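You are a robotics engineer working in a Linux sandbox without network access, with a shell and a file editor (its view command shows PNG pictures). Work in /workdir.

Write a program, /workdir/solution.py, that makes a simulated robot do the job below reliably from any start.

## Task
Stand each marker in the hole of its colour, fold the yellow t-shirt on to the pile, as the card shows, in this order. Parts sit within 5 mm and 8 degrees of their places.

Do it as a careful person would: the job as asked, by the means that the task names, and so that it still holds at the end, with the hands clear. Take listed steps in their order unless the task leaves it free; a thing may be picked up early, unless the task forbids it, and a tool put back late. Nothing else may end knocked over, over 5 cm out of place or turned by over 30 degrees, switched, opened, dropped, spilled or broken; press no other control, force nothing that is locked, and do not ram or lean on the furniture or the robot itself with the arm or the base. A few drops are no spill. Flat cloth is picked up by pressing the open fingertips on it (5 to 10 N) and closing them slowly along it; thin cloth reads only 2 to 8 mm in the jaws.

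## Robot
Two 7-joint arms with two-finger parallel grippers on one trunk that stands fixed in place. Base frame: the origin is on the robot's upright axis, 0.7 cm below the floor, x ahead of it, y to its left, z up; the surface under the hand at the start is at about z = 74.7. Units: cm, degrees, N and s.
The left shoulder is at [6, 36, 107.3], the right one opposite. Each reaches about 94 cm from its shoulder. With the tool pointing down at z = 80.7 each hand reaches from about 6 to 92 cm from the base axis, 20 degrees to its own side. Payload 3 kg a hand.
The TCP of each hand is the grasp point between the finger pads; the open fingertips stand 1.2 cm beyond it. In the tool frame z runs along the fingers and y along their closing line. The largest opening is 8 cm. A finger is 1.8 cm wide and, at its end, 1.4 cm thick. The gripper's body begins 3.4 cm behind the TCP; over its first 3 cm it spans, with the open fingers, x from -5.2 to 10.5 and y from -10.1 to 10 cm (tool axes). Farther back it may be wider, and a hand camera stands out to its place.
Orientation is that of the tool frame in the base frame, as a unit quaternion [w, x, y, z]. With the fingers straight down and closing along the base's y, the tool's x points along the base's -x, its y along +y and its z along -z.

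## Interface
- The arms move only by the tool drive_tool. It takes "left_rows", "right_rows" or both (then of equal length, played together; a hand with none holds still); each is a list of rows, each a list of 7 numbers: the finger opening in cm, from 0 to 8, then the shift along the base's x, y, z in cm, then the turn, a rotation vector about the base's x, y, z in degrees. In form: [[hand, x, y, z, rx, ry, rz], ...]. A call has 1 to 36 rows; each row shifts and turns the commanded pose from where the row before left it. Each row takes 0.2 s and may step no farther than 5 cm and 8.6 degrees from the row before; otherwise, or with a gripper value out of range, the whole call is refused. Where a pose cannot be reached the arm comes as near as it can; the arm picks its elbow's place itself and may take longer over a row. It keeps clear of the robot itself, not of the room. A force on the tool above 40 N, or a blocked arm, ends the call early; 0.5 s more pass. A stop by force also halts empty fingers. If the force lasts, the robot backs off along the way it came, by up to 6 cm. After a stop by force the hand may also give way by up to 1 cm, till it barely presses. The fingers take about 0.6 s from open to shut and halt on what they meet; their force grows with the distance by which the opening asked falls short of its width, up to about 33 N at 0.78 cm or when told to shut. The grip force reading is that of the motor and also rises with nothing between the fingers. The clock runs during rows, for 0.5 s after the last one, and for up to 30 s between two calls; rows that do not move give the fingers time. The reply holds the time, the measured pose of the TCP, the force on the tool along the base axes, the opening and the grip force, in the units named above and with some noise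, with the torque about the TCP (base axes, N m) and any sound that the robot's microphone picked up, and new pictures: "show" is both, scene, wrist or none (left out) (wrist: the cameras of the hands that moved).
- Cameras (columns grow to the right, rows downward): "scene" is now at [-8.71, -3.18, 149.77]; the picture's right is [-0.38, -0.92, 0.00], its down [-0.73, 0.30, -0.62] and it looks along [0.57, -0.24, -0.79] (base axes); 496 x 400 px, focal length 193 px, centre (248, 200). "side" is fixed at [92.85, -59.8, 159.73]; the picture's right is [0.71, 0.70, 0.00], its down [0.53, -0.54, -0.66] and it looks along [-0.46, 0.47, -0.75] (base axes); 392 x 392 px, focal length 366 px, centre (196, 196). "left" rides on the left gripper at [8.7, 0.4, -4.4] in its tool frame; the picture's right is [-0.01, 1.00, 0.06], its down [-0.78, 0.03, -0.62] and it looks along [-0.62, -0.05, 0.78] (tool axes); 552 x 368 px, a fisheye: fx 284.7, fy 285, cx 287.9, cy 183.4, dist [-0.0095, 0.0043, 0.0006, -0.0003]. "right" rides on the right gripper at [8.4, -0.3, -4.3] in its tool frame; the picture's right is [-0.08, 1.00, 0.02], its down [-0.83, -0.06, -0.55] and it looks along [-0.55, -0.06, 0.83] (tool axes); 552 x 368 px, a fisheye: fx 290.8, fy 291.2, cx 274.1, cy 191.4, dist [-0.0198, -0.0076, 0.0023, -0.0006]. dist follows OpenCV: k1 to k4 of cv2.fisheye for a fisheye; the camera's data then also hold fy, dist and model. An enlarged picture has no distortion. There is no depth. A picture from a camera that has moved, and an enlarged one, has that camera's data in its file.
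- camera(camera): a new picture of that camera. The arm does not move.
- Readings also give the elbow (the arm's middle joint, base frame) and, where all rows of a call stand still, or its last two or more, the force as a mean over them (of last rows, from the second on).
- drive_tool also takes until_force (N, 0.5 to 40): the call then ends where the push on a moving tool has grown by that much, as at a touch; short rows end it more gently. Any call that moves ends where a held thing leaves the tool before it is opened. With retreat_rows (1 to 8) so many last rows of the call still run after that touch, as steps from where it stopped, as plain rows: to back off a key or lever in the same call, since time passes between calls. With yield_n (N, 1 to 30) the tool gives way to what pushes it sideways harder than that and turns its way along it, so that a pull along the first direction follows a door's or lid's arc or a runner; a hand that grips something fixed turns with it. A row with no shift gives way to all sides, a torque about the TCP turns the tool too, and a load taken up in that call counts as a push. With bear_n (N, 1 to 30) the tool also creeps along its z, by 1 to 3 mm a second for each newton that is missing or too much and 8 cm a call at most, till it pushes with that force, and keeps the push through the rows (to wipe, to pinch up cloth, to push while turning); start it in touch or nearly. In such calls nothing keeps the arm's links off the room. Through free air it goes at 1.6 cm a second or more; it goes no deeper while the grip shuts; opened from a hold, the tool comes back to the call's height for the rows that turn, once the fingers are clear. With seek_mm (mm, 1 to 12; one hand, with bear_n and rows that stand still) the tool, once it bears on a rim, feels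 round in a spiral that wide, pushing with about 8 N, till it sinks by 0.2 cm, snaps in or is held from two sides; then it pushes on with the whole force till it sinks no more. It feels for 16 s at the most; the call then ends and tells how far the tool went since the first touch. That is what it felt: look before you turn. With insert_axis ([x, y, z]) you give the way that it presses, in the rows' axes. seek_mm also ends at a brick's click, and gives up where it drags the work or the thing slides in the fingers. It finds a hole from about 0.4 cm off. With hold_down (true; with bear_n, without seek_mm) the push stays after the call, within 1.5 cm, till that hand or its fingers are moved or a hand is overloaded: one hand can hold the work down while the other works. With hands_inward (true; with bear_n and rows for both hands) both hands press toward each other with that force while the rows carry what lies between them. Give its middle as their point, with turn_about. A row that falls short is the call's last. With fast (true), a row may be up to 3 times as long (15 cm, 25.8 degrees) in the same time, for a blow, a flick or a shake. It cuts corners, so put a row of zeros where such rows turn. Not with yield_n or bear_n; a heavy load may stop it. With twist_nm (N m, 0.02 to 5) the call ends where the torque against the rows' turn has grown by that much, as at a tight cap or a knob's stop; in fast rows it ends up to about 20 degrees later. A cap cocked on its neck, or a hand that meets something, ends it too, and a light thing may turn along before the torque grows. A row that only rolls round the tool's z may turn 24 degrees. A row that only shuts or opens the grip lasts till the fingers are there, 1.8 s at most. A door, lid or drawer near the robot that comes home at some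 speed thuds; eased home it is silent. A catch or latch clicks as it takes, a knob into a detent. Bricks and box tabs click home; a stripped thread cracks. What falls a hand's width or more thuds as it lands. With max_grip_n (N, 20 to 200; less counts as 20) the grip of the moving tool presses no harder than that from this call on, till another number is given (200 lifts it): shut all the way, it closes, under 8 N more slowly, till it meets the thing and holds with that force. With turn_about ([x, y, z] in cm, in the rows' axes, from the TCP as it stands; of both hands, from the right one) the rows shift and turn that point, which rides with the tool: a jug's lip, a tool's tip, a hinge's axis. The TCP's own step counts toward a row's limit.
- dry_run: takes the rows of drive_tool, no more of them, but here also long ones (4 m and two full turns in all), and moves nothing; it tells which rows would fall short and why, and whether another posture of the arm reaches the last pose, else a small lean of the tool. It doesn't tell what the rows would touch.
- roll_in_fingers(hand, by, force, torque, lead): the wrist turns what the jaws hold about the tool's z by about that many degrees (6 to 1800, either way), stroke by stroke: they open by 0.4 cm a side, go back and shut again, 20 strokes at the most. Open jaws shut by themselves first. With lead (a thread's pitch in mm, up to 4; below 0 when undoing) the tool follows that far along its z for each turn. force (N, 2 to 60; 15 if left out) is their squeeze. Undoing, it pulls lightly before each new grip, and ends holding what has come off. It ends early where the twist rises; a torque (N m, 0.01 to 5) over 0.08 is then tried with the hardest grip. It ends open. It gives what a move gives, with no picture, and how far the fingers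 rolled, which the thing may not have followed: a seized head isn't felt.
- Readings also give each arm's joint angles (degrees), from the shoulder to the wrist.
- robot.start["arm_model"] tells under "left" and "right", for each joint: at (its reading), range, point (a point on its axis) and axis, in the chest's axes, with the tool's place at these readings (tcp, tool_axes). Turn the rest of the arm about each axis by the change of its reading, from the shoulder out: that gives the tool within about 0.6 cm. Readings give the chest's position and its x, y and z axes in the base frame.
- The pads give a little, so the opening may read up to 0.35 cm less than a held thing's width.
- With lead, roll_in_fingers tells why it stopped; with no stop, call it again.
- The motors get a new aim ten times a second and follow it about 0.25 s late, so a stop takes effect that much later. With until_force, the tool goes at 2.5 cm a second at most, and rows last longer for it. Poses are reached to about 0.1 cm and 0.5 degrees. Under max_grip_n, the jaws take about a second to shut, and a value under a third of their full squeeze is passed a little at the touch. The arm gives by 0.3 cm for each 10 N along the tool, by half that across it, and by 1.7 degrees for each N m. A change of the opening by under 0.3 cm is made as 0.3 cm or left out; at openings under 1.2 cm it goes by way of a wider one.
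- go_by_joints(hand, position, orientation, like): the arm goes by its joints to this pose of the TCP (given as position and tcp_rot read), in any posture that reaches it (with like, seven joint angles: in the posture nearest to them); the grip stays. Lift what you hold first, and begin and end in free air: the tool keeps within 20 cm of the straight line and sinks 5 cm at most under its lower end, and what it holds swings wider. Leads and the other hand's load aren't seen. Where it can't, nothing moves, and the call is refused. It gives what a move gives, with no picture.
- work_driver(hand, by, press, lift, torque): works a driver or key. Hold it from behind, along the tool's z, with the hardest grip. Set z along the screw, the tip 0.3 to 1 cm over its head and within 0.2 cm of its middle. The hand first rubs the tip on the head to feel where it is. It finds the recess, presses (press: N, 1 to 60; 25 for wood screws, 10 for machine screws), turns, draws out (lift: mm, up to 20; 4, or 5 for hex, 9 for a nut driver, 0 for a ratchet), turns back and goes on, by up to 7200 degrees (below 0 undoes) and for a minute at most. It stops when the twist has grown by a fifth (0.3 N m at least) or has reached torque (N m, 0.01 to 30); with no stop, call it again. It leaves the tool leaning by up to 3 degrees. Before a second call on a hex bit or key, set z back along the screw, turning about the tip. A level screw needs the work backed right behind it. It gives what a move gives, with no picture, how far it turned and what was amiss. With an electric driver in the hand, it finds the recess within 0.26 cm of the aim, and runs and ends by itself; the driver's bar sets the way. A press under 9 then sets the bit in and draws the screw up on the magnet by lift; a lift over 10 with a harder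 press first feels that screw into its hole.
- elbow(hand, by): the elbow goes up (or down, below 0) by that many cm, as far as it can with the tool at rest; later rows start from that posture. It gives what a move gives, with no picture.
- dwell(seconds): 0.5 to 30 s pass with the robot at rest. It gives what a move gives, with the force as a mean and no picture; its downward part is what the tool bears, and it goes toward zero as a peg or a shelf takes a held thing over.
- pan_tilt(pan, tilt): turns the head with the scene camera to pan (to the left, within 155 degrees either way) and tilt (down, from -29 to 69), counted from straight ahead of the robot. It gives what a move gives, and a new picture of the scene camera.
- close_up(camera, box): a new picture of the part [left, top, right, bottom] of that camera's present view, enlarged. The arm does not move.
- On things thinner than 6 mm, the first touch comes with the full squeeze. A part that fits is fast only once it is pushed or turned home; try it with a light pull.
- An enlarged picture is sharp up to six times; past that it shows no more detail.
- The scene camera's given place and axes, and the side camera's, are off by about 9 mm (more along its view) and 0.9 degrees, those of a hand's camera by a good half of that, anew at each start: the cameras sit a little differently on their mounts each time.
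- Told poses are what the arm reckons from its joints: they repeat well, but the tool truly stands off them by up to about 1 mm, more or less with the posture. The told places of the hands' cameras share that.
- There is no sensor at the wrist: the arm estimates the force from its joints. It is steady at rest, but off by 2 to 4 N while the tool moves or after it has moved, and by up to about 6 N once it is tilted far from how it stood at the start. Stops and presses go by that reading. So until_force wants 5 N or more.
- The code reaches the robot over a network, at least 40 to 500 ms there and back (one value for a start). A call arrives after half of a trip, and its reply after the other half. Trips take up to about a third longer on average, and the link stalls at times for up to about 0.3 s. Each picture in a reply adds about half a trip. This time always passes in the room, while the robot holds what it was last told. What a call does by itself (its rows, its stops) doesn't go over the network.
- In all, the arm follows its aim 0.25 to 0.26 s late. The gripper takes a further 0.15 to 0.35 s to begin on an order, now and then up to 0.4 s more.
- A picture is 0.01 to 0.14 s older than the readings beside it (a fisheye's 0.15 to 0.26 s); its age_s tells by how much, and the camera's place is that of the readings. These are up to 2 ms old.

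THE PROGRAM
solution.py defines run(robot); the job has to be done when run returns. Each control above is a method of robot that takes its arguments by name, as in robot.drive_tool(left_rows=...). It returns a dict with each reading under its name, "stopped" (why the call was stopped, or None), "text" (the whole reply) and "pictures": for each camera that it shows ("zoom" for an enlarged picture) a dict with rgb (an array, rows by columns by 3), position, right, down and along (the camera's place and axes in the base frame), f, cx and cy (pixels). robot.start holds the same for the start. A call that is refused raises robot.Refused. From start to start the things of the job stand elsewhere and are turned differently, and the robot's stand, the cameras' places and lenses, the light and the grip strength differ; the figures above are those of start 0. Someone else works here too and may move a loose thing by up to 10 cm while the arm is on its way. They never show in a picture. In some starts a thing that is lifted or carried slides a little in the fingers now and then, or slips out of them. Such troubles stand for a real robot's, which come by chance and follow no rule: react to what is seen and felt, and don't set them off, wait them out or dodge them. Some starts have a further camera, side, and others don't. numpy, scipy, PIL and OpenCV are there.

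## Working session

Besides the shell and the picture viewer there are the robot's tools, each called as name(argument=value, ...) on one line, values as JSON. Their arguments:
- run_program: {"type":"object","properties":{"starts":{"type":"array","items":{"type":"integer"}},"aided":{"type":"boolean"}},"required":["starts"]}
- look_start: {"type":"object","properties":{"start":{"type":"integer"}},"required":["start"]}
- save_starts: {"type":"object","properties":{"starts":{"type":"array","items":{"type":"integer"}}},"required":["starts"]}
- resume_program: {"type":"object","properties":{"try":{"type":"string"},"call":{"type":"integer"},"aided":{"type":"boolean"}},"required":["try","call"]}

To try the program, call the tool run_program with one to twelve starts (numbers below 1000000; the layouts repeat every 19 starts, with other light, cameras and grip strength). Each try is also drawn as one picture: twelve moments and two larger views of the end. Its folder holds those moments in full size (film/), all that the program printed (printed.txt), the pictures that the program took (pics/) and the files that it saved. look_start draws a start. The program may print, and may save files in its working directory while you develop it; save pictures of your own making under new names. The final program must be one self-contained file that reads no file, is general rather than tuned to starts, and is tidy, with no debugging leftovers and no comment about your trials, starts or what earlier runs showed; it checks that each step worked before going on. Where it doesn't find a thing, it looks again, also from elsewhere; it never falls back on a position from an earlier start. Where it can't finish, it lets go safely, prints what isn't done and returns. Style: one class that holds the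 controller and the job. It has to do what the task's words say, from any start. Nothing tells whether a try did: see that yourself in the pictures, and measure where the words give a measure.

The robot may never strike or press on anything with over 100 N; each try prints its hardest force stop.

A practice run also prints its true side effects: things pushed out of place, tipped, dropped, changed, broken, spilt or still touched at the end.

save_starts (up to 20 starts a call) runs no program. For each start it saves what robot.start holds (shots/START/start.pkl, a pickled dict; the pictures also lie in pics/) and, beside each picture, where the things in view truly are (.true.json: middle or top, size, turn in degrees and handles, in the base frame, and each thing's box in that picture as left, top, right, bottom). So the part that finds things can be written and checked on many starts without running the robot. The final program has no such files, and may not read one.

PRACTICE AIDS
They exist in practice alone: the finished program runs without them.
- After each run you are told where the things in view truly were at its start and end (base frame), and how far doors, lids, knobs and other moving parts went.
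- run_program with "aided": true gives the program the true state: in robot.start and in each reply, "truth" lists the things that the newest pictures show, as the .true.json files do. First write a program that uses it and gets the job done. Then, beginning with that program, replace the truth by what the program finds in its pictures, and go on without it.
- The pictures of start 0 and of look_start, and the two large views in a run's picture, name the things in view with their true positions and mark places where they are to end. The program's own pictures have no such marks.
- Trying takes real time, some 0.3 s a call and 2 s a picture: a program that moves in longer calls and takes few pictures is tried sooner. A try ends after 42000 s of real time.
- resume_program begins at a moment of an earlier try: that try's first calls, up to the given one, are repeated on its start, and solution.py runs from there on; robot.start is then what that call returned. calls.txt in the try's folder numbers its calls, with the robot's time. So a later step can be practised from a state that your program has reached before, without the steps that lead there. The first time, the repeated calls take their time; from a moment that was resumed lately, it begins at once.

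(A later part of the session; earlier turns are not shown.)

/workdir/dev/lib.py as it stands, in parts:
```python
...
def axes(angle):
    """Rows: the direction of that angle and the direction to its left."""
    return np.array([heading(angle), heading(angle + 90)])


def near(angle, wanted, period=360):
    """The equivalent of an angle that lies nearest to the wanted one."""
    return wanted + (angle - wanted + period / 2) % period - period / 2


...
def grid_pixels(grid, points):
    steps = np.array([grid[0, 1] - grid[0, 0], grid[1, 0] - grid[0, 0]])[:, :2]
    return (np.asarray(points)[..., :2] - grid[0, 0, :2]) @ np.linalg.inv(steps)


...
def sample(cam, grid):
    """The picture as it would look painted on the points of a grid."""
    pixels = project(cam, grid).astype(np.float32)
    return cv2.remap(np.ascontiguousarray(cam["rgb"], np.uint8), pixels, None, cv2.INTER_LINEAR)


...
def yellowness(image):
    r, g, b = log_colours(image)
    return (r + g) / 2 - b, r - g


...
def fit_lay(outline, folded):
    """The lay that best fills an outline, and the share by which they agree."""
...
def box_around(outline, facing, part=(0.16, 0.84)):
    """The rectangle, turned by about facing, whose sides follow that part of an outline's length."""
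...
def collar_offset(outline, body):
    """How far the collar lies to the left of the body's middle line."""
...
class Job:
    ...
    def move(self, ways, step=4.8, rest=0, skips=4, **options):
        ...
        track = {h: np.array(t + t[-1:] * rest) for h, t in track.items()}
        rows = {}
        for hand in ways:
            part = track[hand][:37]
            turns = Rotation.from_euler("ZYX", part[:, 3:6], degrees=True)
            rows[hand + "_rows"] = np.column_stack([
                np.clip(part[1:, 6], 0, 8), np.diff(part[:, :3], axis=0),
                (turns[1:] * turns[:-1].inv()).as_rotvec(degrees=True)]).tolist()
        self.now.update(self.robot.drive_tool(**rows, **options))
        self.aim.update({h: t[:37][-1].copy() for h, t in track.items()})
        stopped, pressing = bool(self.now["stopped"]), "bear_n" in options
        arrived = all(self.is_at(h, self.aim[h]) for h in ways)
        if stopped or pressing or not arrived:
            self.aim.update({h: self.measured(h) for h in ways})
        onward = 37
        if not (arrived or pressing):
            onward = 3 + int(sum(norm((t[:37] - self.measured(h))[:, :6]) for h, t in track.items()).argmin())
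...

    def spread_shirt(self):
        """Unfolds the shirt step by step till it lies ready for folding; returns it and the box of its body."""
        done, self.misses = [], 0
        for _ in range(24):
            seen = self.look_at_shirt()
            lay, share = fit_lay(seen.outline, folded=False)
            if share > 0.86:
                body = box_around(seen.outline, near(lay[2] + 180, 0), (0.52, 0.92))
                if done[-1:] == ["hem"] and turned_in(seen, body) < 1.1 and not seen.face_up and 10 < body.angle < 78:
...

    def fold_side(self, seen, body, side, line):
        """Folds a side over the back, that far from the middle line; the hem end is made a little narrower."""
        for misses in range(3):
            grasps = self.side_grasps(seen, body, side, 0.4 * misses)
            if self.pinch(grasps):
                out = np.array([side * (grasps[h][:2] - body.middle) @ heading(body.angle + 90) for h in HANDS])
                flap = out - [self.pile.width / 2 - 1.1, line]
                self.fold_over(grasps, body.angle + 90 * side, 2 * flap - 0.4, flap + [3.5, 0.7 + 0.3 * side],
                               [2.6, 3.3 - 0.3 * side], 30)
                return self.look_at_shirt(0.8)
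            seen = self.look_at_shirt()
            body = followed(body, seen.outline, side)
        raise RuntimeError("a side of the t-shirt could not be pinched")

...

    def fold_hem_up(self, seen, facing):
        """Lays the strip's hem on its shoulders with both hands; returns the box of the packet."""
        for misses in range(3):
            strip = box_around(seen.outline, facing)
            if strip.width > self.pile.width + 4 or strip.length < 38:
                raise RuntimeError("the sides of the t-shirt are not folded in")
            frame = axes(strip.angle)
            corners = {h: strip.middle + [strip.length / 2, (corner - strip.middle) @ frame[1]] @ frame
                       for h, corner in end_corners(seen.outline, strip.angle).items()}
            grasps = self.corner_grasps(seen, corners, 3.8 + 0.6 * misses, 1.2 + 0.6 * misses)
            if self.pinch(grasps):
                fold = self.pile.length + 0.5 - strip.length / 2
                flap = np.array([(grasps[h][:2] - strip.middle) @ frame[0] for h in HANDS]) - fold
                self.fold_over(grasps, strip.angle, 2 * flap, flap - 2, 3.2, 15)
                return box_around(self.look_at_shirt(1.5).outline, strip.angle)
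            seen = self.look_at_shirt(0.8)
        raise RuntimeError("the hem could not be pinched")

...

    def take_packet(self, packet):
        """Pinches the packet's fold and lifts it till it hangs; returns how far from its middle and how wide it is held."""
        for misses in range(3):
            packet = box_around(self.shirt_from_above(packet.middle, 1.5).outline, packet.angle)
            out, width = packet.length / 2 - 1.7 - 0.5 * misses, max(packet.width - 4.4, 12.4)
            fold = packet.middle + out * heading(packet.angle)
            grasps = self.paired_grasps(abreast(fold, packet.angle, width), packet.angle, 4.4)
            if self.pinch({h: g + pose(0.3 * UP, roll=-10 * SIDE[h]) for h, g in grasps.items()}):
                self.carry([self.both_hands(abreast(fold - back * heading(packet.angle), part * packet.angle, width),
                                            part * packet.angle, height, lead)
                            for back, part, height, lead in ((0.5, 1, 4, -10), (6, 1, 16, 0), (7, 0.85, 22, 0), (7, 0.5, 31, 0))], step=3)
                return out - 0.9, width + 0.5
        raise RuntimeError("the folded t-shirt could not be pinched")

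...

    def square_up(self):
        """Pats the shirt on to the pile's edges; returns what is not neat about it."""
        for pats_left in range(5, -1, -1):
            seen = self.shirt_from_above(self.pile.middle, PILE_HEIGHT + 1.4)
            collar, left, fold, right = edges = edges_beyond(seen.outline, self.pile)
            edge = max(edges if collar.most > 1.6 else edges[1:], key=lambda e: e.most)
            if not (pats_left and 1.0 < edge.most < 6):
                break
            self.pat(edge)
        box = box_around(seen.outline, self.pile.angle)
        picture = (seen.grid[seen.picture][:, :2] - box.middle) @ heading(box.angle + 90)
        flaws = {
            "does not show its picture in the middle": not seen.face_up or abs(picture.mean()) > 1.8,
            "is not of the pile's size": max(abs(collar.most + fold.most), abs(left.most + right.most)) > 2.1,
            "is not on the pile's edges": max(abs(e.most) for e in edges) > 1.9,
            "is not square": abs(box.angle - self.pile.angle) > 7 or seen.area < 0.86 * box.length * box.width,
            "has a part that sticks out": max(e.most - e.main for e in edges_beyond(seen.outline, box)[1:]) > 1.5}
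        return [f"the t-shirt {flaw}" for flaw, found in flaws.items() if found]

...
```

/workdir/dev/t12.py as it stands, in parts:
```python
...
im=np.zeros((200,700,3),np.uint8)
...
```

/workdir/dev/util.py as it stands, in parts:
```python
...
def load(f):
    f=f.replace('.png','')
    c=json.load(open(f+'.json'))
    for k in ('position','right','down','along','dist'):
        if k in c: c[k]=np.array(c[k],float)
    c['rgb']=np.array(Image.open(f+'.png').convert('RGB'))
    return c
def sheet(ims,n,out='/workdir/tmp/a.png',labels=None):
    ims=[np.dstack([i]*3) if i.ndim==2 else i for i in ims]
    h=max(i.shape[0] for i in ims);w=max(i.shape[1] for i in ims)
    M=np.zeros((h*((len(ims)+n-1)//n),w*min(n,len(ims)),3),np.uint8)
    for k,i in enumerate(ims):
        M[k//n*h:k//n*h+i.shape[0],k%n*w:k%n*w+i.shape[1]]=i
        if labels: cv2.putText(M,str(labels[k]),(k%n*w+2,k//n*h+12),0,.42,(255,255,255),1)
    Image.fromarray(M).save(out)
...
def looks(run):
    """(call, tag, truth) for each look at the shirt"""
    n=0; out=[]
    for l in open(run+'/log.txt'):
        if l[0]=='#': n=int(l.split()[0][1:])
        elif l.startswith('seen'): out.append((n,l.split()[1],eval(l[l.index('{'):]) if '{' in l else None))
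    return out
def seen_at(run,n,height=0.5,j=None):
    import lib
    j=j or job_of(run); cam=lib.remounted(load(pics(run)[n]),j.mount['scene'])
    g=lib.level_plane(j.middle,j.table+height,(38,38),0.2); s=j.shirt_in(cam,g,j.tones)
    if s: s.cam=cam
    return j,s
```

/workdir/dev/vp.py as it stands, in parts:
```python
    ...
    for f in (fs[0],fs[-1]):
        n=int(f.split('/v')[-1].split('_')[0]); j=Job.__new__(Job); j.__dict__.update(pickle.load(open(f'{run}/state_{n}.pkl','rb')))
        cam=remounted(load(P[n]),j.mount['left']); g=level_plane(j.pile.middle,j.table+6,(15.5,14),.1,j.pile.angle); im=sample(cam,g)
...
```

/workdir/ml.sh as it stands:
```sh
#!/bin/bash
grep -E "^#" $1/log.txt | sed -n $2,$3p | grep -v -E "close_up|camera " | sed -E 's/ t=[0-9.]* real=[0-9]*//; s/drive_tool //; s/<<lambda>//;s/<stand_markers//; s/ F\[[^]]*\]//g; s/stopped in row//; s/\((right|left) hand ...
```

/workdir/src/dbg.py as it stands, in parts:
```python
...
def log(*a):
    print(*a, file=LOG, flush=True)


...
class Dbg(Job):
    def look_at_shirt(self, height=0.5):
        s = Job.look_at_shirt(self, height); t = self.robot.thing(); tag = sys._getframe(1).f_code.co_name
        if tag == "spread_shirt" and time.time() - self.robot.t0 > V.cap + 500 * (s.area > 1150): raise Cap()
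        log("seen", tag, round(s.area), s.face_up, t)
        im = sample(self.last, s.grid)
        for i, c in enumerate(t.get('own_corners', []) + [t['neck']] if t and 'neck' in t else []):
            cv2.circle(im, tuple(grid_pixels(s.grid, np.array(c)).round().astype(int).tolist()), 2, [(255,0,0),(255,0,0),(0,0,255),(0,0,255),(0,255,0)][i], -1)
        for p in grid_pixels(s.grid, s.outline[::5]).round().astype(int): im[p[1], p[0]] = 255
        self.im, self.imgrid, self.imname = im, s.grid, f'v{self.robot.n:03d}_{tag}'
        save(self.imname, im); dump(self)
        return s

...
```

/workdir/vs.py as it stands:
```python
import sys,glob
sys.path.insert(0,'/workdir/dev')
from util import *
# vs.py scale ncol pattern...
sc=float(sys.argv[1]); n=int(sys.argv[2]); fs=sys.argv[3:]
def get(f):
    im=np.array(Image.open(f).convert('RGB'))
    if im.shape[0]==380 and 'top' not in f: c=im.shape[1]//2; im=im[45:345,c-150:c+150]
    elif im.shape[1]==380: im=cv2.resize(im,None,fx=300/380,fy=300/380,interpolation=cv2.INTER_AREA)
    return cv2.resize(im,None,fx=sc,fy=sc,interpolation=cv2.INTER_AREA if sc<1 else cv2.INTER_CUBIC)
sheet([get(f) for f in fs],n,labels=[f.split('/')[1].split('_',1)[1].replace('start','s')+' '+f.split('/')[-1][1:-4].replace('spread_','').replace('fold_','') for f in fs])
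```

```bash
cd /workdir; grep -E "^pinch" runs/031_start96/log.txt | sed -n 2,4p | cut -c1-220; ./ml.sh runs/031_start96 158 176 q | cut -c1-170; echo; ./ml.sh runs/031_start98 195 200 q; cd dev; python3 - <<'EOF'
from util import *
from lib import *
ims=[]
for n in (149,158,167):
    j,s=seen_at('../runs/031_start96',n); im=sample(s.cam,s.grid); y=yellowness(im)[0]; print(j.tones,s.area)
    for p in grid_pixels(s.grid,s.outline[::2]).round().astype(int): im[p[1],p[0]]=255
    ims+=[im,cv2.applyColorMap(np.clip(y*160,0,255).astype(np.uint8),cv2.COLORMAP_JET)[...,::-1]]
sheet(ims,4)
EOF
```

```text
pinch True {'left': array([ 38.57,  -6.83,  75.27, -22.43,   0.  ,   0.  ,   3.4 ]), 'right': array([ 55.32, -29.88,  75.27, 156.96,   0.  ,   0.  ,   3.4 ])} [0.33, 0.23]
pinch False {'left': array([  58.22,  -23.06,   75.43, -172.05,   12.  ,    0.  ,    3.4 ]), 'right': array([ 19.34, -38.79,  75.27,  63.8 ,   0.  ,   0.  ,   3.4 ])} [7.99, 7.75]
pinch False {'left': array([  58.02,  -23.36,   75.43, -176.29,   12.  ,    0.  ,    4.4 ]), 'right': array([ 19.38, -38.8 ,  75.27,  62.18,   0.  ,   0.  ,   4.4 ])} [7.99, 7.99]
#159 travel<come_to<pinch l[38.56,-6.83,75.28] gap3.3 q[19,39,29,124,-43,27,60] r[55.21,-29.79,75.35] gap3.37 q[12,29,-4,135,7,16,-155] 
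#160 gather<pinch<pinch l[38.56,-6.89,75.18] gap0.33 q[20,39,29,124,-43,27,60] r[55.25,-29.79,75.27] gap0.23 q[12,30,-3,135,6,16,-154] 
#161 carry<hang_up<spread_by_sleeves l[50.96,-3.97,113.51] gap0.33 q[-16,15,64,99,-14,74,-38] r[50.89,-32.32,113.6] gap0.2 q[11,-19,-6,130,-2,70,-83] 
#162 draw_apart<spread_ends<spread_by_sleeves l[50.94,0.19,113.4] gap0.33 q[-24,6,65,106,-6,71,-47] r[50.98,-36.53,113.56] gap0.2 q[9,-20,-9,130,-3,70,-88] STOP  14  chan
#163 draw_apart<spread_ends<spread_by_sleeves l[51.1,-0.29,113.84] gap0.33 q[-24,7,65,105,-7,72,-46] r[50.93,-35.99,113.79] gap0.2 q[9,-20,-8,129,-3,70,-87] 
#164 carry<lay_out<spread_ends l[25.12,-8.06,76.83] gap0.33 q[23,33,36,135,-50,26,27] r[33.96,-41.91,76.85] gap0.2 q[2,12,-12,161,8,27,-122] 
#165 let_go<lay_out<spread_ends l[25.18,-8.07,93.83] gap3.53 q[-13,2,79,140,-3,40,-6] r[34.12,-41.91,93.77] gap3.5 q[1,-22,-14,160,-6,62,-112] 
#166 travel<park<let_go l[30.07,48.12,120.07] gap7.99 q[-24,-53,-2,143,-1,90,-25] r[30.06,-47.99,120.04] gap7.75 q[-30,-53,2,144,2,90,-29] 
#168 travel<come_to<pinch l[47.94,2.84,101.4] gap5.21 q[11,3,30,124,-11,57,-63] r[23.71,-42.53,102.51] gap5.05 q[30,-99,-42,174,-43,103,-13] 
#169 travel<come_to<pinch l[49.25,-0.38,100.09] gap3.8 q[13,10,31,118,-16,57,-65] r[23.7,-42.48,102.53] gap3.76 q[30,-99,-42,174,-43,103,-13] 
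#170 travel<come_to<pinch l[50.49,-3.67,98.82] gap3.8 q[15,16,31,112,-20,57,-69] r[23.7,-42.43,102.4] gap3.76 q[30,-99,-42,174,-43,103,-13] 
#171 travel<come_to<pinch l[51.84,-6.81,97.46] gap3.5 q[17,22,31,106,-25,57,-73] r[23.75,-42.4,102.35] gap3.76 q[30,-99,-43,174,-43,103,-13] 
#172 travel<come_to<pinch l[53.11,-10.11,96.02] gap3.5 q[20,29,31,100,-29,58,-77] r[23.77,-42.46,102.24] gap3.46 q[31,-98,-43,174,-44,104,-13] 
#173 let_go<pinch<pinch l[53.06,-10.1,105.08] gap3.5 q[19,23,33,94,-24,68,-82] r[23.76,-42.4,111.3] gap3.46 q[34,-85,-31,159,-28,106,-15] 
#174 travel<park<let_go l[29.98,48.07,120.01] gap7.99 q[-25,-53,-1,144,-1,89,-26] r[30.07,-47.98,120.12] gap7.75 q[27,-66,-29,141,-27,100,9] 
#175 go_by_joints unwind<park<let_go r[30.0,-48.05,120.01] gap7.75 q[-26,-54,-1,144,-1,89,-26] 

#195 travel<come_to<pinch l[56.93,-24.34,75.3] gap3.38 q[40,67,12,64,11,41,-73] 
#196 gather<pinch<pinch l[56.92,-24.36,75.3] gap0.0 q[40,67,12,63,11,42,-73] 
#197 gather<pinch<pinch l[56.92,-24.27,75.41] gap5.0 q[40,67,12,64,11,41,-73] 
#198 gather<pinch<pinch l[56.91,-24.48,75.3] gap0.11 q[40,67,12,63,11,41,-73] 
#199 carry<fold_over<tuck_in l[48.58,-21.31,77.44] gap0.04 q[70,50,-18,100,-13,13,-36] 
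#200 travel<park<put_down l[29.98,48.11,119.51] gap7.94 q[34,-70,-32,142,-31,103,14] 
(np.float32(0.45413008), np.float32(0.85707164)) 285.68000000000814
(np.float32(0.45413008), np.float32(0.85707164)) 635.1200000000181
(np.float32(0.45413008), np.float32(0.85707164)) 1242.5200000000355
```

View /workdir/tmp/a.png

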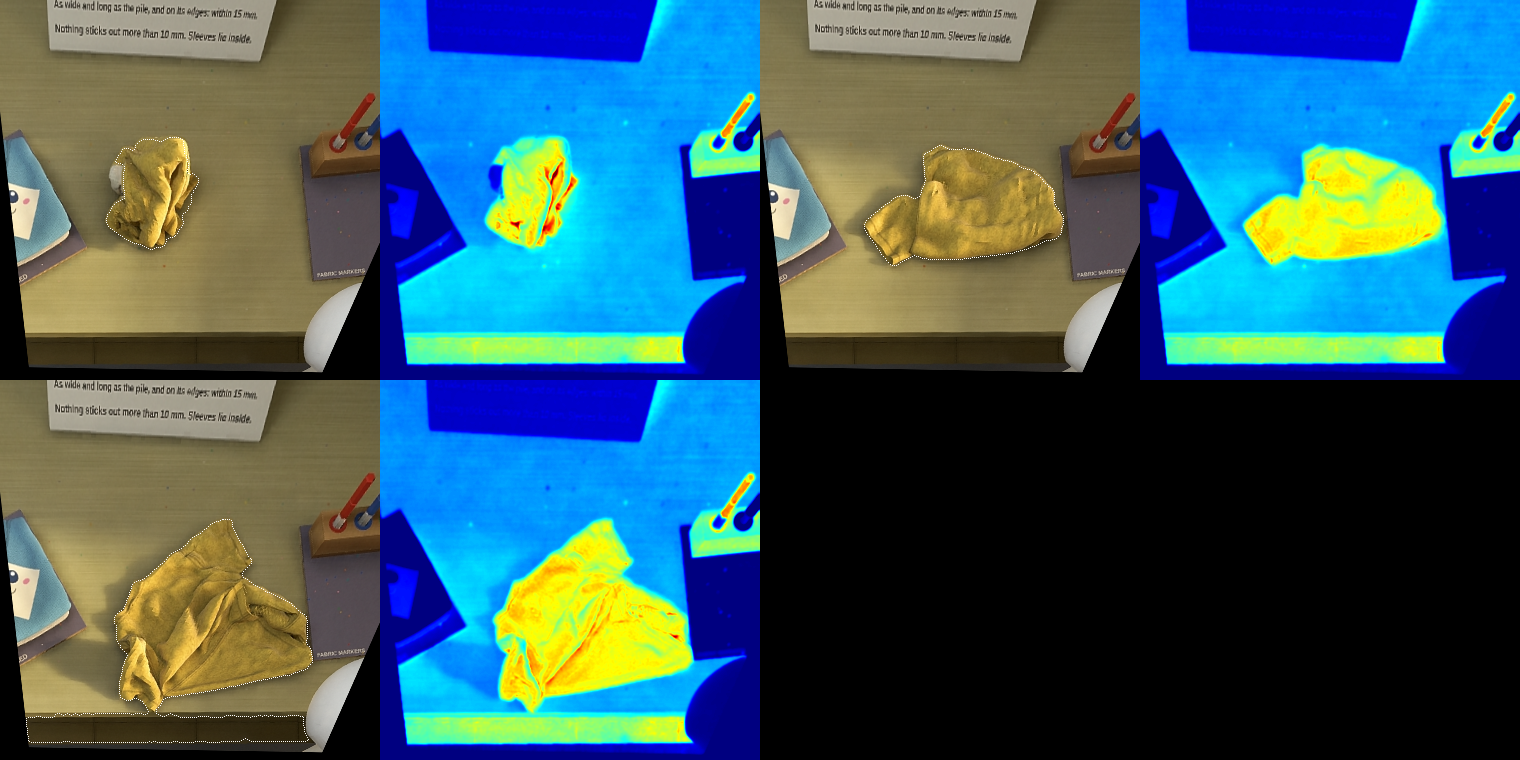

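```bash
cd /workdir/dev; cat > t33.py <<'EOF'
from util import *
import pickle,re
from lib import *
np.set_printoptions(precision=1,suppress=True,linewidth=220)
for run in sys.argv[1:]:
    L=open(run+'/log.txt').read().split('\n'); n=0; ev=[]
    for l in L:
        if l[:1]=='#': n=int(l.split()[0][1:])
        elif l.startswith(('seen','above')): ev.append((n,l.split()[1],eval(l[l.index('{'):]) if '{' in l else None))
    k=[i for i,e in enumerate(ev) if e[1]=='fold_side']
    if not k: continue
    ev=ev[k[0]-1:]; j,s=seen_at(run,ev[0][0]); lay,_=fit_lay(s.outline,False); b=box_around(s.outline,near(lay[2]+180,0),(.52,.92))
    F=lambda p,b:(np.array(p)[...,:2]-b.middle)@axes(b.angle).T
    t=ev[0][2]; print(run[-7:],'ang %.0f w %.1f l %.1f area %.0f collar %.1f true neck'%(b.angle,b.width,b.length,s.area,collar_offset(s.outline,b)),F(t['neck'],b))
    for n,tag,t in ev[1:]:
        if tag=='spread_shirt': break
        if t is None: continue
        j.__dict__.update(pickle.load(open(f'{run}/state_{n}.pkl','rb')))
        B=j.pile if tag=='square_up' else b
        if tag in('fold_side','tuck_in'): last=(n,tag,t); continue
        if tag=='fold_hem_up': continue
        if tag=='take_packet': print('   strip  neck',F(last[2]['neck'],b),'corners',F(last[2]['corners'],b).tolist().__repr__() and F(last[2]['corners'],b).round(1).tolist())
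        print('   ',tag[:6],'neck',F(t['neck'],B),'centre',F(t['centre'],B),'corners',F(t['corners'],B).round(1).tolist(),'hem',F(t['own_corners'][:2],B).round(1).tolist(),'top %.1f'%(t['top_z']-j.table))
        if tag=='square_up': break
EOF
python3 t33.py ../runs/031_start{82,93,84,85,87,88,90,92,99}; grep -h -m1 "^above square" ../runs/031_start93/log.txt | cut -c1-700; python3 -c "
import json,glob
for t in json.load(open(glob.glob('../shots/1/pics/*scene*.true.json')[0])): 
    if 'folded' in str(t): print(t)" | cut -c1-900
```

```text
start82 ang 24 w 30.8 l 44.7 area 1389 collar -1.6 true neck [-20.6  -1.1]
   strip  neck [-19.8  -0.7] corners [[-20.9, 4.5], [-19.1, -8.7], [22.6, -5.4], [20.9, 9.3]]
    take_p neck [-19.9  -0.2] centre [-10.2  -0.4] corners [[-21.3, 6.3], [-20.9, -7.7], [-1.8, -8.3], [-1.1, 7.8]] hem [[-21.0, 0.7], [-21.6, -1.6]] top 4.2
    square neck [9.4 1.2] centre [-1.2  0.3] corners [[-10.5, 8.6], [-9.8, -7.2], [9.7, -7.4], [8.8, 9.5]] hem [[8.1, 1.9], [8.4, -4.2]] top 8.4
start93 ang 20 w 31.7 l 45.1 area 1483 collar -0.6 true neck [-20.9  -0.4]
   strip  neck [-20.    0.2] corners [[-18.1, 7.9], [-20.9, -5.3], [23.1, -6.4], [22.9, 7.8]]
    take_p neck [-20.4   0.4] centre [-10.2   0. ] corners [[-21.2, 7.0], [-21.6, -7.5], [-1.4, -8.3], [-0.4, 7.5]] hem [[-21.2, 0.3], [-20.6, -2.3]] top 3.7
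    square neck [10.   1.7] centre [-1.8  0.9] corners [[-10.5, -6.7], [9.1, -6.5], [10.7, 7.2], [-10.4, 7.9]] hem [[7.3, 1.9], [6.4, -1.8]] top 8.5
start84 ang 50 w 30.7 l 44.8 area 1403 collar -2.2 true neck [-21.5  -2.3]
   strip  neck [-20.7  -2. ] corners [[-20.6, 5.0], [-20.5, -7.6], [22.2, -7.2], [22.0, 6.8]]
    take_p neck [-22.8  -2.7] centre [-11.4  -0.7] corners [[-23.0, 5.0], [-22.6, -8.2], [-1.1, -6.3], [-3.1, 8.7]] hem [[-20.1, -1.6], [-20.5, -4.5]] top 5.7
    square neck [12.2  2.3] centre [-0.7  1.6] corners [[-11.1, 8.3], [-8.9, -6.3], [13.5, -2.9], [8.9, 10.9]] hem [[6.5, 3.0], [5.3, -1.0]] top 8.7
start85 ang 68 w 31.2 l 43.9 area 1419 collar -0.3 true neck [-21.    0.1]
   strip  neck [-20.1  -2.4] corners [[-18.5, 6.0], [-20.5, -8.0], [22.3, -4.9], [22.4, 5.7]]
    take_p neck [-20.   -2.4] centre [-9.3 -1.6] corners [[-18.5, 6.2], [-20.4, -8.1], [-0.4, -7.2], [-1.3, 6.5]] hem [[-20.7, -4.6], [-14.2, -4.1]] top 5.3
    square neck [11.4  2.3] centre [-0.6  1.1] corners [[-10.6, -5.3], [10.0, -6.6], [9.0, 9.8], [-10.4, 7.3]] hem [[7.9, 3.9], [6.5, -2.5]] top 9.0
start87 ang 63 w 31.1 l 44.0 area 1424 collar 0.4 true neck [-20.8   0.8]
   strip  neck [-19.9   1.4] corners [[-15.9, 12.3], [-19.2, -7.2], [20.9, -5.9], [21.9, 7.3]]
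    take_p neck [-20.8   0.6] centre [-9.7  2.1] corners [[-18.2, 12.1], [-19.5, -8.0], [0.3, -5.4], [-1.0, 10.4]] hem [[-19.1, 4.8], [-17.6, -2.4]] top 4.5
    square neck [11.7 -2.7] centre [-0.1 -0. ] corners [[-10.3, -7.5], [10.1, -10.5], [10.2, 8.8], [-8.9, 8.7]] hem [[6.1, 6.4], [6.4, -4.5]] top 9.5
start88 ang 22 w 29.8 l 44.5 area 1398 collar -0.9 true neck [-20.7  -0.7]
   strip  neck [-20.   -0.7] corners [[-20.4, 7.2], [-17.6, -10.4], [18.5, -7.1], [21.2, 7.7]]
    take_p neck [-21.5  -0.6] centre [-10.1  -0.8] corners [[-22.0, 7.4], [-19.1, -10.3], [-1.6, -7.6], [-1.8, 8.0]] hem [[-20.8, -1.1], [-16.9, -8.6]] top 6.4
    square neck [10.3 -1.4] centre [-2.3 -0.2] corners [[-8.9, 9.5], [-12.7, -6.9], [6.0, -10.4], [11.3, 8.2]] hem [[6.3, 2.6], [2.1, -7.1]] top 9.5
start90 ang 27 w 31.4 l 45.2 area 1430 collar -1.3 true neck [-20.8  -1.2]
   strip  neck [-20.2  -0.8] corners [[-19.9, 7.1], [-19.7, -8.5], [21.5, -7.1], [21.9, 6.5]]
    take_p neck [-18.9  -0.7] centre [-10.  -2.] corners [[-18.1, 8.2], [-19.7, -11.8], [-0.4, -8.3], [-1.7, 7.3]] hem [[-22.4, -3.4], [-19.5, -8.9]] top 5.0
    square neck [6.  2.3] centre [-4.  -0.7] corners [[-12.4, -7.8], [4.6, -9.2], [3.8, 10.9], [-12.4, 7.5]] hem [[7.8, 1.4], [4.6, -6.9]] top 9.2
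start92 ang 52 w 29.7 l 41.8 area 1273 collar -4.5 true neck [-19.2  -3.8]
   strip  neck [-19.7  -3.3] corners [[-18.5, 6.6], [-20.4, -8.4], [19.5, -5.8], [20.0, 9.0]]
    take_p neck [-22.   -4.6] centre [-10.3  -2.2] corners [[-22.3, 5.2], [-16.4, -13.4], [0.4, -8.7], [-4.5, 8.5]] hem [[-21.5, -3.2], [-16.9, -10.2]] top 5.9
    square neck [12.2 -0.5] centre [-0.3  1.2] corners [[-11.4, -8.8], [12.5, -5.9], [11.1, 11.3], [-8.8, 9.2]] hem [[5.5, 9.5], [3.7, -5.1]] top 9.0
start99 ang 64 w 32.1 l 43.8 area 1404 collar -2.3 true neck [-20.   -2.1]
   strip  neck [-19.5  -2.3] corners [[-18.8, 6.2], [-19.4, -10.1], [21.4, -6.5], [20.9, 7.9]]
    take_p neck [-20.8  -3.4] centre [-10.8  -1.8] corners [[-20.9, 5.2], [-19.7, -11.7], [0.1, -6.8], [-2.6, 7.0]] hem [[-20.7, -4.3], [-16.3, -6.8]] top 5.2
    square neck [9.7 2.3] centre [-1.1 -0.5] corners [[-11.2, 4.6], [-8.8, -8.8], [12.4, -5.3], [6.6, 10.3]] hem [[5.6, 1.0], [5.1, -2.9]] top 9.1
above square_up 350 True {'name': 'yellow t-shirt', 'centre': [53.4, 44.5, 79.3], 'corners': [[42.7, 40.1, 80.2], [61.4, 34.1, 79.1], [67.3, 46.6, 78.0], [47.4, 53.9, 80.1]], 'top_z': 81.8, 'own_corners': [[62.3, 42.6, 78.9], [60.3, 39.4, 78.3], [57.7, 48.5, 79.2], [56.9, 37.7, 80.1]], 'lies_open': 0.25, 'neck': [64.8, 41.6, 78.0]}
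```

```bash
cd /workdir/dev; python3 - <<'EOF'
import json,glob
S=set()
for f in glob.glob('../shots/*/pics/*.true.json'):
    d=json.load(open(f)); d=d if isinstance(d,list) else d.get('things',d)
    for t in d:
        if 'folded' in t['name'] or 'shirt board' in t['name']: S.add(str({k:v for k,v in t.items() if k not in('box',)}))
for s in sorted(S)[:3]+sorted(S)[-3:]: print(s[:420])
EOF
cat > t34.py <<'EOF'
from util import *
import pickle,re
from lib import *
np.set_printoptions(precision=1,suppress=True,linewidth=220)
for run in sys.argv[1:]:
    L=looks(run); k=[i for i,e in enumerate(L) if e[1]=='fold_side'][0]; j,s=seen_at(run,L[k-1][0]); lay,_=fit_lay(s.outline,False); b=box_around(s.outline,near(lay[2]+180,0),(.52,.92))
    i=[i for i,e in enumerate(L) if e[1]=='fold_hem_up'][-1]; j,s=seen_at(run,L[i-1][0],.8,j); F=lambda p:(np.array(p)[...,:2]-b.middle)@axes(b.angle).T
    def show(g): print('    ',*[np.array([*F(p),p[2]-j.table,p[3]-b.angle,p[4],p[5]]) for p in g.values()])
    def pinch(g): j.aim.update(g); show(g); return True
    def carry(w,**k): [show(g) for g in w[1:]]; raise StopIteration
    j.pinch=pinch; j.carry=carry; st=box_around(s.outline,b.angle); print(run[-7:],'%.0f'%b.angle,'strip',F(st.middle),'%.1f %.1f %.1f'%(st.angle-b.angle,st.length,st.width),'top %.1f'%(L[i-1][2]['top_z']-j.table),'hem',F(L[i-1][2]['own_corners'][:2]).round(1).tolist(),F(L[i][2]['own_corners'][:2]).round(1).tolist())
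    try: j.fold_hem_up(s,b.angle)
    except StopIteration: pass
EOF
python3 t34.py ../runs/031_start{82,93,84,85,87,88,90,92,99}; grep -h "fold_over<fold_hem_up" -A1 ../runs/031_start{82,93,84,85,87,88,90,92,99}/log.txt | grep "carry\|TEXT" | sed -E 's/ t=[0-9.]* real=[0-9]*//; s/drive_tool //; s/ F\[[^]]*\]//g' | cut -c1-220
```

```text
{'name': 'folded t-shirt', 'centre': [46.8, 17.9, 77.3], 'corners': [[33.6, 18.1, 77.4], [40.5, 6.0, 77.4], [59.2, 14.2, 77.9], [49.9, 30.3, 78.0]], 'top_z': 78.3}
{'name': 'folded t-shirt', 'centre': [46.9, 18.3, 75.3], 'corners': [[33.7, 18.8, 75.6], [40.4, 6.6, 75.5], [59.1, 14.4, 76.0], [50.2, 30.6, 76.1]], 'top_z': 76.3}
{'name': 'folded t-shirt', 'centre': [56.5, 18.6, 76.6], 'corners': [[44.6, 24.5, 76.7], [45.6, 10.6, 76.7], [66.0, 9.9, 77.2], [64.7, 28.4, 77.4]], 'top_z': 77.7}
{'name': 'shirt board', 'centre': [57.6, 29.3, 73.7], 'size': [22.4, 27.8, 0.6], 'yaw': -109.0, 'tilt': 0, 'foot_top_z': [73.4, 74.0]}
{'name': 'shirt board', 'centre': [58.1, 21.1, 74.1], 'size': [22.1, 26.7, 0.6], 'yaw': -78.0, 'tilt': 0, 'foot_top_z': [73.8, 74.4]}
{'name': 'shirt board', 'centre': [64.1, 28.8, 73.5], 'size': [19.8, 25.0, 0.6], 'yaw': -105.0, 'tilt': 0, 'foot_top_z': [73.2, 73.8]}
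start82 24 strip [0.8 0.5] 3.5 44.6 15.9 top 4.6 hem [[21.5, 3.5], [20.7, 1.2]] [[-21.0, 0.7], [-21.6, -1.6]]
     [ 21.5   7.2   1.7 -86.5 -19.8   0. ] [22.  -5.2  1.6 93.5 -9.8  0. ]
     [  3.3   6.1  19.9 -86.5 -14.8  -0. ] [  4.1  -6.2  19.7  93.5 -14.8   0. ]
     [-19.9   4.7   4.4 -90.4 -14.3  15.5] [-18.8  -7.7   4.4  95.  -13.1  -5.3]
start93 20 strip [1.4 0.5] 0.0 45.4 15.7 top 4.3 hem [[21.6, 0.2], [21.5, 0.3]] [[-21.2, 0.3], [-20.6, -2.3]]
     [ 22.9   6.8   1.6 -90.   -4.8   0. ] [ 22.7  -5.6   1.8  90.  -24.8   0. ]
     [  3.8   6.8  20.9 -90.  -14.8   0. ] [  3.8  -5.6  20.6  90.  -14.8   0. ]
     [-20.4   6.8   4.4 -93.5  -8.6  13.5] [-20.1  -5.6   4.4  92.3 -11.   -8. ]
start84 50 strip [ 1.  -0.2] 2.5 45.0 16.1 top 5.6 hem [[20.2, 0.6], [20.8, -0.7]] [[-20.1, -1.6], [-20.5, -4.5]]
     [ 21.9   6.    4.  -87.5 -14.8   0. ] [ 21.6  -6.5   3.3  92.5 -14.8   0. ]
     [  3.2   5.2  20.4 -86.7 -20.1  -2.5] [  3.8  -7.2  19.5  93.3 -20.1  -2.5]
     [-20.4   4.1   4.4 -88.3 -26.2   6.5] [-19.   -8.2   4.4 100.  -24.9 -26.1]
start85 68 strip [ 1.  -0.5] 4.0 44.3 14.4 top 4.8 hem [[21.9, -2.3], [20.1, 1.3]] [[-20.7, -4.6], [-14.2, -4.1]]
     [ 20.1   6.4   2.5 -86.  -19.7   0. ] [19.4 -6.1  1.6 94.  -9.7  0. ]
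     [  3.6   5.3  18.3 -81.8 -25.7 -12.1] [  4.4  -7.1  16.7  98.2 -25.7 -12.1]
     [-18.    3.8   4.4 -83.8 -24.4  -2.8] [-15.5  -8.5   4.9 104.  -21.9 -34.9]
start87 63 strip [0.7 1.3] -1.0 43.0 17.2 top 3.8 hem [[20.1, 3.0], [20.4, -1.7]] [[-19.1, 4.8], [-17.6, -2.4]]
     [ 20.9   6.9   2.2 -91.  -14.8   0. ] [ 19.8  -5.5   1.7  89.  -14.8   0. ]
     [  4.5   7.2  18.  -88.7 -23.7  -7. ] [  4.3  -5.2  17.2  91.3 -23.7  -7. ]
     [-16.8   7.6   4.4 -88.9 -25.9  -1.9] [-16.2  -4.8   4.4  99.1 -23.6 -34.3]
start88 22 strip [0.6 0. ] 4.5 44.5 16.3 top 5.0 hem [[20.8, 2.2], [17.3, -6.1]] [[-20.8, -1.1], [-16.9, -8.6]]
     [ 21.2   6.5   1.7 -85.5 -14.    0. ] [ 18.3  -6.2   1.7  94.5 -14.    0. ]
     [  2.8   5.1  20.1 -85.5 -14.    0. ] [  3.8  -7.3  16.3  94.5 -14.    0. ]
     [-20.5   3.2   4.4 -89.1 -18.7  15. ] [-15.7  -8.8   4.4  93.5 -21.1  -2. ]
start90 27 strip [0.1 0.3] 6.5 43.9 14.7 top 6.0 hem [[21.0, 0.7], [20.6, 1.2]] [[-22.4, -3.4], [-19.5, -8.9]]
     [ 20.1   7.2   1.7 -83.5 -14.8   0. ] [ 21.3  -5.2   1.7  96.5 -14.8   0. ]
     [  2.5   5.1  19.4 -83.5 -14.8  -0. ] [  3.9  -7.2  19.2  96.5 -14.8   0. ]
     [-20.    2.6   4.4 -87.4 -14.3  15.5] [-18.4  -9.7   4.4  93.6 -12.7  13.3]
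start92 52 strip [ 0.8 -1.2] 9.5 43.8 16.2 top 5.0 hem [[20.7, 3.1], [19.2, -5.0]] [[-21.5, -3.2], [-16.9, -10.2]]
     [ 20.    7.6   2.9 -80.5 -24.6   0. ] [19.8 -5.   2.1 99.5 -4.6  0. ]
     [  2.7   4.7  19.2 -78.2 -23.5  -7. ] [  4.7  -7.6  17.  101.8 -23.5  -7. ]
     [-19.6   1.    4.4 -78.6 -27.3  -0.6] [-15.3 -10.9   4.7 109.4 -25.2 -33.2]
start99 64 strip [ 0.5 -0.6] 5.5 44.2 14.5 top 4.8 hem [[21.0, 0.3], [19.0, -1.0]] [[-20.7, -4.3], [-16.3, -6.8]]
     [ 20.3   6.9   1.7 -84.5 -14.8   0. ] [ 20.4  -5.6   1.7  95.5 -14.8   0. ]
     [  2.8   5.2  19.3 -82.2 -23.7  -7. ] [  4.   -7.2  18.2  97.8 -23.7  -7. ]
     [-19.7   3.    4.4 -82.5 -26.8  -1.2] [-17.4  -9.2   4.8 105.5 -24.6 -33.7]
#179 carry<fold_over<fold_hem_up l[29.89, -2.27, 78.37] gap0.29 q[102, 30, -47, 147, -59, -9, 57] r[35.84, -13.07, 78.02] gap0.36 q[-10, 21, 42, 161, 13, -2, -102] 
#179 carry<fold_over<fold_hem_up l[28.21, 4.04, 77.39] gap0.21 q[106, 33, -56, 152, -70, -17, 56] r[32.7, -7.54, 77.31] gap0.33 q[15, 23, 31, 160, 17, -12, -86] 
#205 carry<fold_over<fold_hem_up l[33.46, -18.95, 78.91] gap0.25 q[66, 35, -5, 117, -70, 15, 92] r[43.74, -25.98, 78.93] gap0.34 q[-24, 19, 28, 148, 55, 33, -192] 
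#202 carry<fold_over<fold_hem_up l[42.14, -23.95, 77.32] gap0.34 q[64, 47, -7, 101, -39, 16, 80] r[54.4, -26.12, 77.79] gap0.41 q[-36, 38, 37, 127, 23, 41, -188] 
#190 carry<fold_over<fold_hem_up l[28.84, -27.2, 78.73] gap0.46 q[51, 44, 20, 104, -73, 29, 101] r[40.26, -32.3, 78.74] gap0.27 q[-39, 18, 31, 152, 48, 39, -208] 
   TEXT left hand out of reach, approached as far as the arm can: row 5 (row 5: the arm would meet the other arm; short by 2.4 cm and 0.0 degrees) | left joints allow a turn about the tool's z of: [290.0, -20.0] | right 
   TEXT left hand out of reach, approached as far as the arm can: row 1 (row 1: the arm would meet the other arm; short by 3.8 cm and 0.0 degrees) | left joints allow a turn about the tool's z of: [290.0, -20.0] | right 
   TEXT left hand out of reach, approached as far as the arm can: row 1 (row 1: the arm would meet the other arm; short by 3.9 cm and 0.0 degrees) | left joints allow a turn about the tool's z of: [290.0, -20.0] | right 
   TEXT left hand out of reach, approached as far as the arm can: row 1 (row 1: the arm would meet the other arm; short by 3.9 cm and 0.0 degrees) | left joints allow a turn about the tool's z of: [290.0, -20.0] | right 
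   TEXT left hand out of reach, approached as far as the arm can: row 1 (row 1: the arm would meet the other arm; short by 3.9 cm and 0.0 degrees) | left joints allow a turn about the tool's z of: [290.0, -20.0] | right 
#183 carry<fold_over<fold_hem_up l[30.15, -16.06, 77.82] gap0.36 q[79, 34, -18, 125, -59, 6, 60] r[39.04, -25.61, 78.0] gap0.39 q[-16, 15, 30, 157, 50, 19, -150] 
#183 carry<fold_over<fold_hem_up l[24.17, -6.54, 78.8] gap0.25 q[46, 22, 18, 140, -80, 23, 80] r[31.13, -16.8, 78.82] gap0.39 q[1, 10, 32, 161, 19, 24, -108] 
#208 carry<fold_over<fold_hem_up l[40.89, -21.97, 78.22] gap0.35 q[72, 44, -16, 109, -42, 7, 76] r[52.72, -26.03, 78.67] gap0.17 q[-44, 38, 44, 132, 23, 36, -178] 
#185 carry<fold_over<fold_hem_up l[35.09, -20.19, 78.02] gap0.29 q[56, 38, 6, 112, -70, 21, 106] r[46.8, -23.76, 78.35] gap0.4 q[-33, 29, 36, 140, 37, 37, -193] 
```

```bash
cd /workdir; cat tx.sh; ./tx.sh 031 5 170 2>/dev/null | grep -v "start96\|start82" | cut -c1-230 | head -50; python3 vs.py 0.62 8 runs/031_start91/v*.png runs/031_start92/v1{38,42,47,56,66,83,91}*.png runs/031_start88/v1{23,27,29,39,43,45,54,60}*.png
```

```text
#!/bin/bash
for d in runs/$1_start*; do echo == $d; grep -B1 -E "TEXT|Traceback" $d/log.txt | grep -v -E "^--|Traceback" | sed -E 's/ F\[[^]]*\]//g;s/t=.*drive_tool//;s/out of reach, approached as far as the arm can: row [0-9]*//;s/ \| (left|right) joints allow.*//' | cut -c1-${3:-260} | tail -${2:-8}; done
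   TEXT left hand  (row 1: the arm is stretched; short by 4.3 cm and 2.0 degrees)
#292  travel<from_above<look_at_pile l[86.85, 69.58, 108.19] gap7.99 q[-19, 63, -6, 27, -4, 63, -16] 
   TEXT left hand  (row 1: the arm is stretched; short by 4.2 cm and 2.0 degrees)
#293  travel<from_above<look_at_pile l[86.82, 69.53, 108.07] gap7.99 q[-19, 66, -6, 23, -4, 65, -16] 
   TEXT left hand  (row 1: the arm is stretched; short by 4.2 cm and 2.0 degrees)
== runs/031_start84
#260 t=697.8 real=4469 close_up head_picture<head_picture<look_at_shirt 
== runs/031_start85
#6  survey<attempt<run l[71.84, 28.5, 104.5] gap7.99 q[1, 61, 15, 26, -8, 125, 10] r[59.51, -42.99, 100.9] gap7.99 q[-24, 23, 20, 95, -9, 95, 0] 
   TEXT left hand  (row 11: the arm is stretched; short by 1.8 cm and 1.0 degrees)
#7  survey<attempt<run l[71.84, 28.45, 104.45] gap7.99 q[1, 61, 15, 26, -8, 125, 10] r[59.48, -43.0, 100.92] gap7.99 q[-24, 23, 20, 95, -9, 95, 0] 
   TEXT left hand  (row 1: the arm is stretched; short by 1.9 cm and 1.0 degrees)
#259 t=735.6 real=4657 close_up head_picture<head_picture<look_at_shirt 
== runs/031_start87
#208  park<let_go<fold_over l[27.45, -29.85, 79.52] gap8.02 q[60, 44, 13, 101, -63, 28, 96] 
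   TEXT left hand  (row 1: the arm would meet the other arm; short by 3.8 cm and 0.0 degrees)
#210  park<let_go<fold_over l[27.45, -29.85, 79.52] gap8.02 q[60, 44, 13, 101, -63, 28, 96] 
   TEXT left hand  (row 1: the arm would meet the other arm; short by 3.8 cm and 0.0 degrees)
#265 t=670.5 real=4172 close_up head_picture<head_picture<look_at_shirt 
== runs/031_start88
#241 t=712.0 real=4460 close_up head_picture<head_picture<look_at_shirt 
== runs/031_start90
#266  travel<come_to<pat r[24.54, 29.52, 93.25] gap7.78 q[24, 72, 83, 88, -80, 91, -48] 
   TEXT right hand  (row 1: the arm would meet the other arm; short by 3.3 cm and 5.0 degrees)
#268  travel<come_to<pat r[24.54, 29.52, 93.25] gap7.78 q[24, 72, 83, 88, -80, 91, -48] 
   TEXT right hand  (row 1: the arm would meet the other arm; short by 3.3 cm and 5.0 degrees)
#288 t=718.8 real=4150 close_up head_picture<head_picture<look_at_shirt 
== runs/031_start91
#183 t=468.6 real=3354 close_up head_picture<head_picture<look_at_shirt 
== runs/031_start92
#178  carry<hang_up<spread_by_hem l[61.98, -18.79, 89.03] gap0.32 q[22, 71, 57, 54, -69, 82, -81] r[41.17, -30.32, 91.38] gap0.28 q[-62, -74, 80, 162, 86, 77, -77] 
   TEXT left hand  (row 2: the arm would meet the other arm; short by 1.5 cm and 2.0 degrees)
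#185  carry<lay_out<spread_by_hem l[29.89, -14.46, 120.16] gap0.32 q[4, -2, 59, 101, 2, 80, 19] r[49.69, -33.54, 120.25] gap0.28 q[-44, -30, 37, 122, 18, 83, -151] 
   TEXT left hand  (row 13: the arm would meet the other arm; short by 0.9 cm and 1.0 degrees)
#265 t=743.8 real=4648 close_up head_picture<head_picture<look_at_shirt 
== runs/031_start93
#189  draw_board<slide_pile<lay_on_pile l[44.12, 63.11, 75.3] gap8.01 q[-45, 28, 13, 138, 64, 10, -120] STOP stopped in row 4 (left hand): the force on the tool passed it
   TEXT left joints allow a turn about the tool's z of: [190.0, -240.0] | stops so far: 1, the hardest at 52 N | stopped in row 4 (left hand): the force on the tool passe
#190  draw_board<slide_pile<lay_on_pile l[44.17, 63.11, 75.32] gap8.01 q[-45, 28, 13, 138, 64, 10, -120] STOP stopped in row 2 (left hand): the force on the tool passed i
   TEXT left joints allow a turn about the tool's z of: [190.0, -240.0] | stops so far: 2, the hardest at 52 N | stopped in row 2 (left hand): the force on the tool passe
#783  travel<come_to<pinch l[49.03, -3.96, 98.89] gap5.58 q[14, 14, 33, 116, -21, 54, -78] r[23.8, -42.47, 102.24] gap5.58 q[31, -99, -43, 174, -44, 103, -12] 
   TEXT right hand  (row 1: joint 2, 4 at its end (1 is at the shoulder); short by 2.0 cm and 3.0 degrees)
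#784  travel<come_to<pinch l[50.07, -6.72, 97.8] gap5.58 q[16, 19, 33, 111, -24, 54, -82] r[23.77, -42.45, 102.25] gap5.58 q[31, -99, -43, 174, -44, 104, -12] 
   TEXT right hand  (row 1: joint 2, 4 at its end (1 is at the shoulder); short by 2.4 cm and 4.0 degrees)
#803 t=1854.6 real=3894 close_up head_picture<head_picture<look_at_shirt 
== runs/031_start98
#215 t=593.1 real=3356 close_up head_picture<head_picture<look_at_shirt 
== runs/031_start99
#241 t=682.0 real=4261 close_up head_picture<head_picture<look_at_shirt 
```

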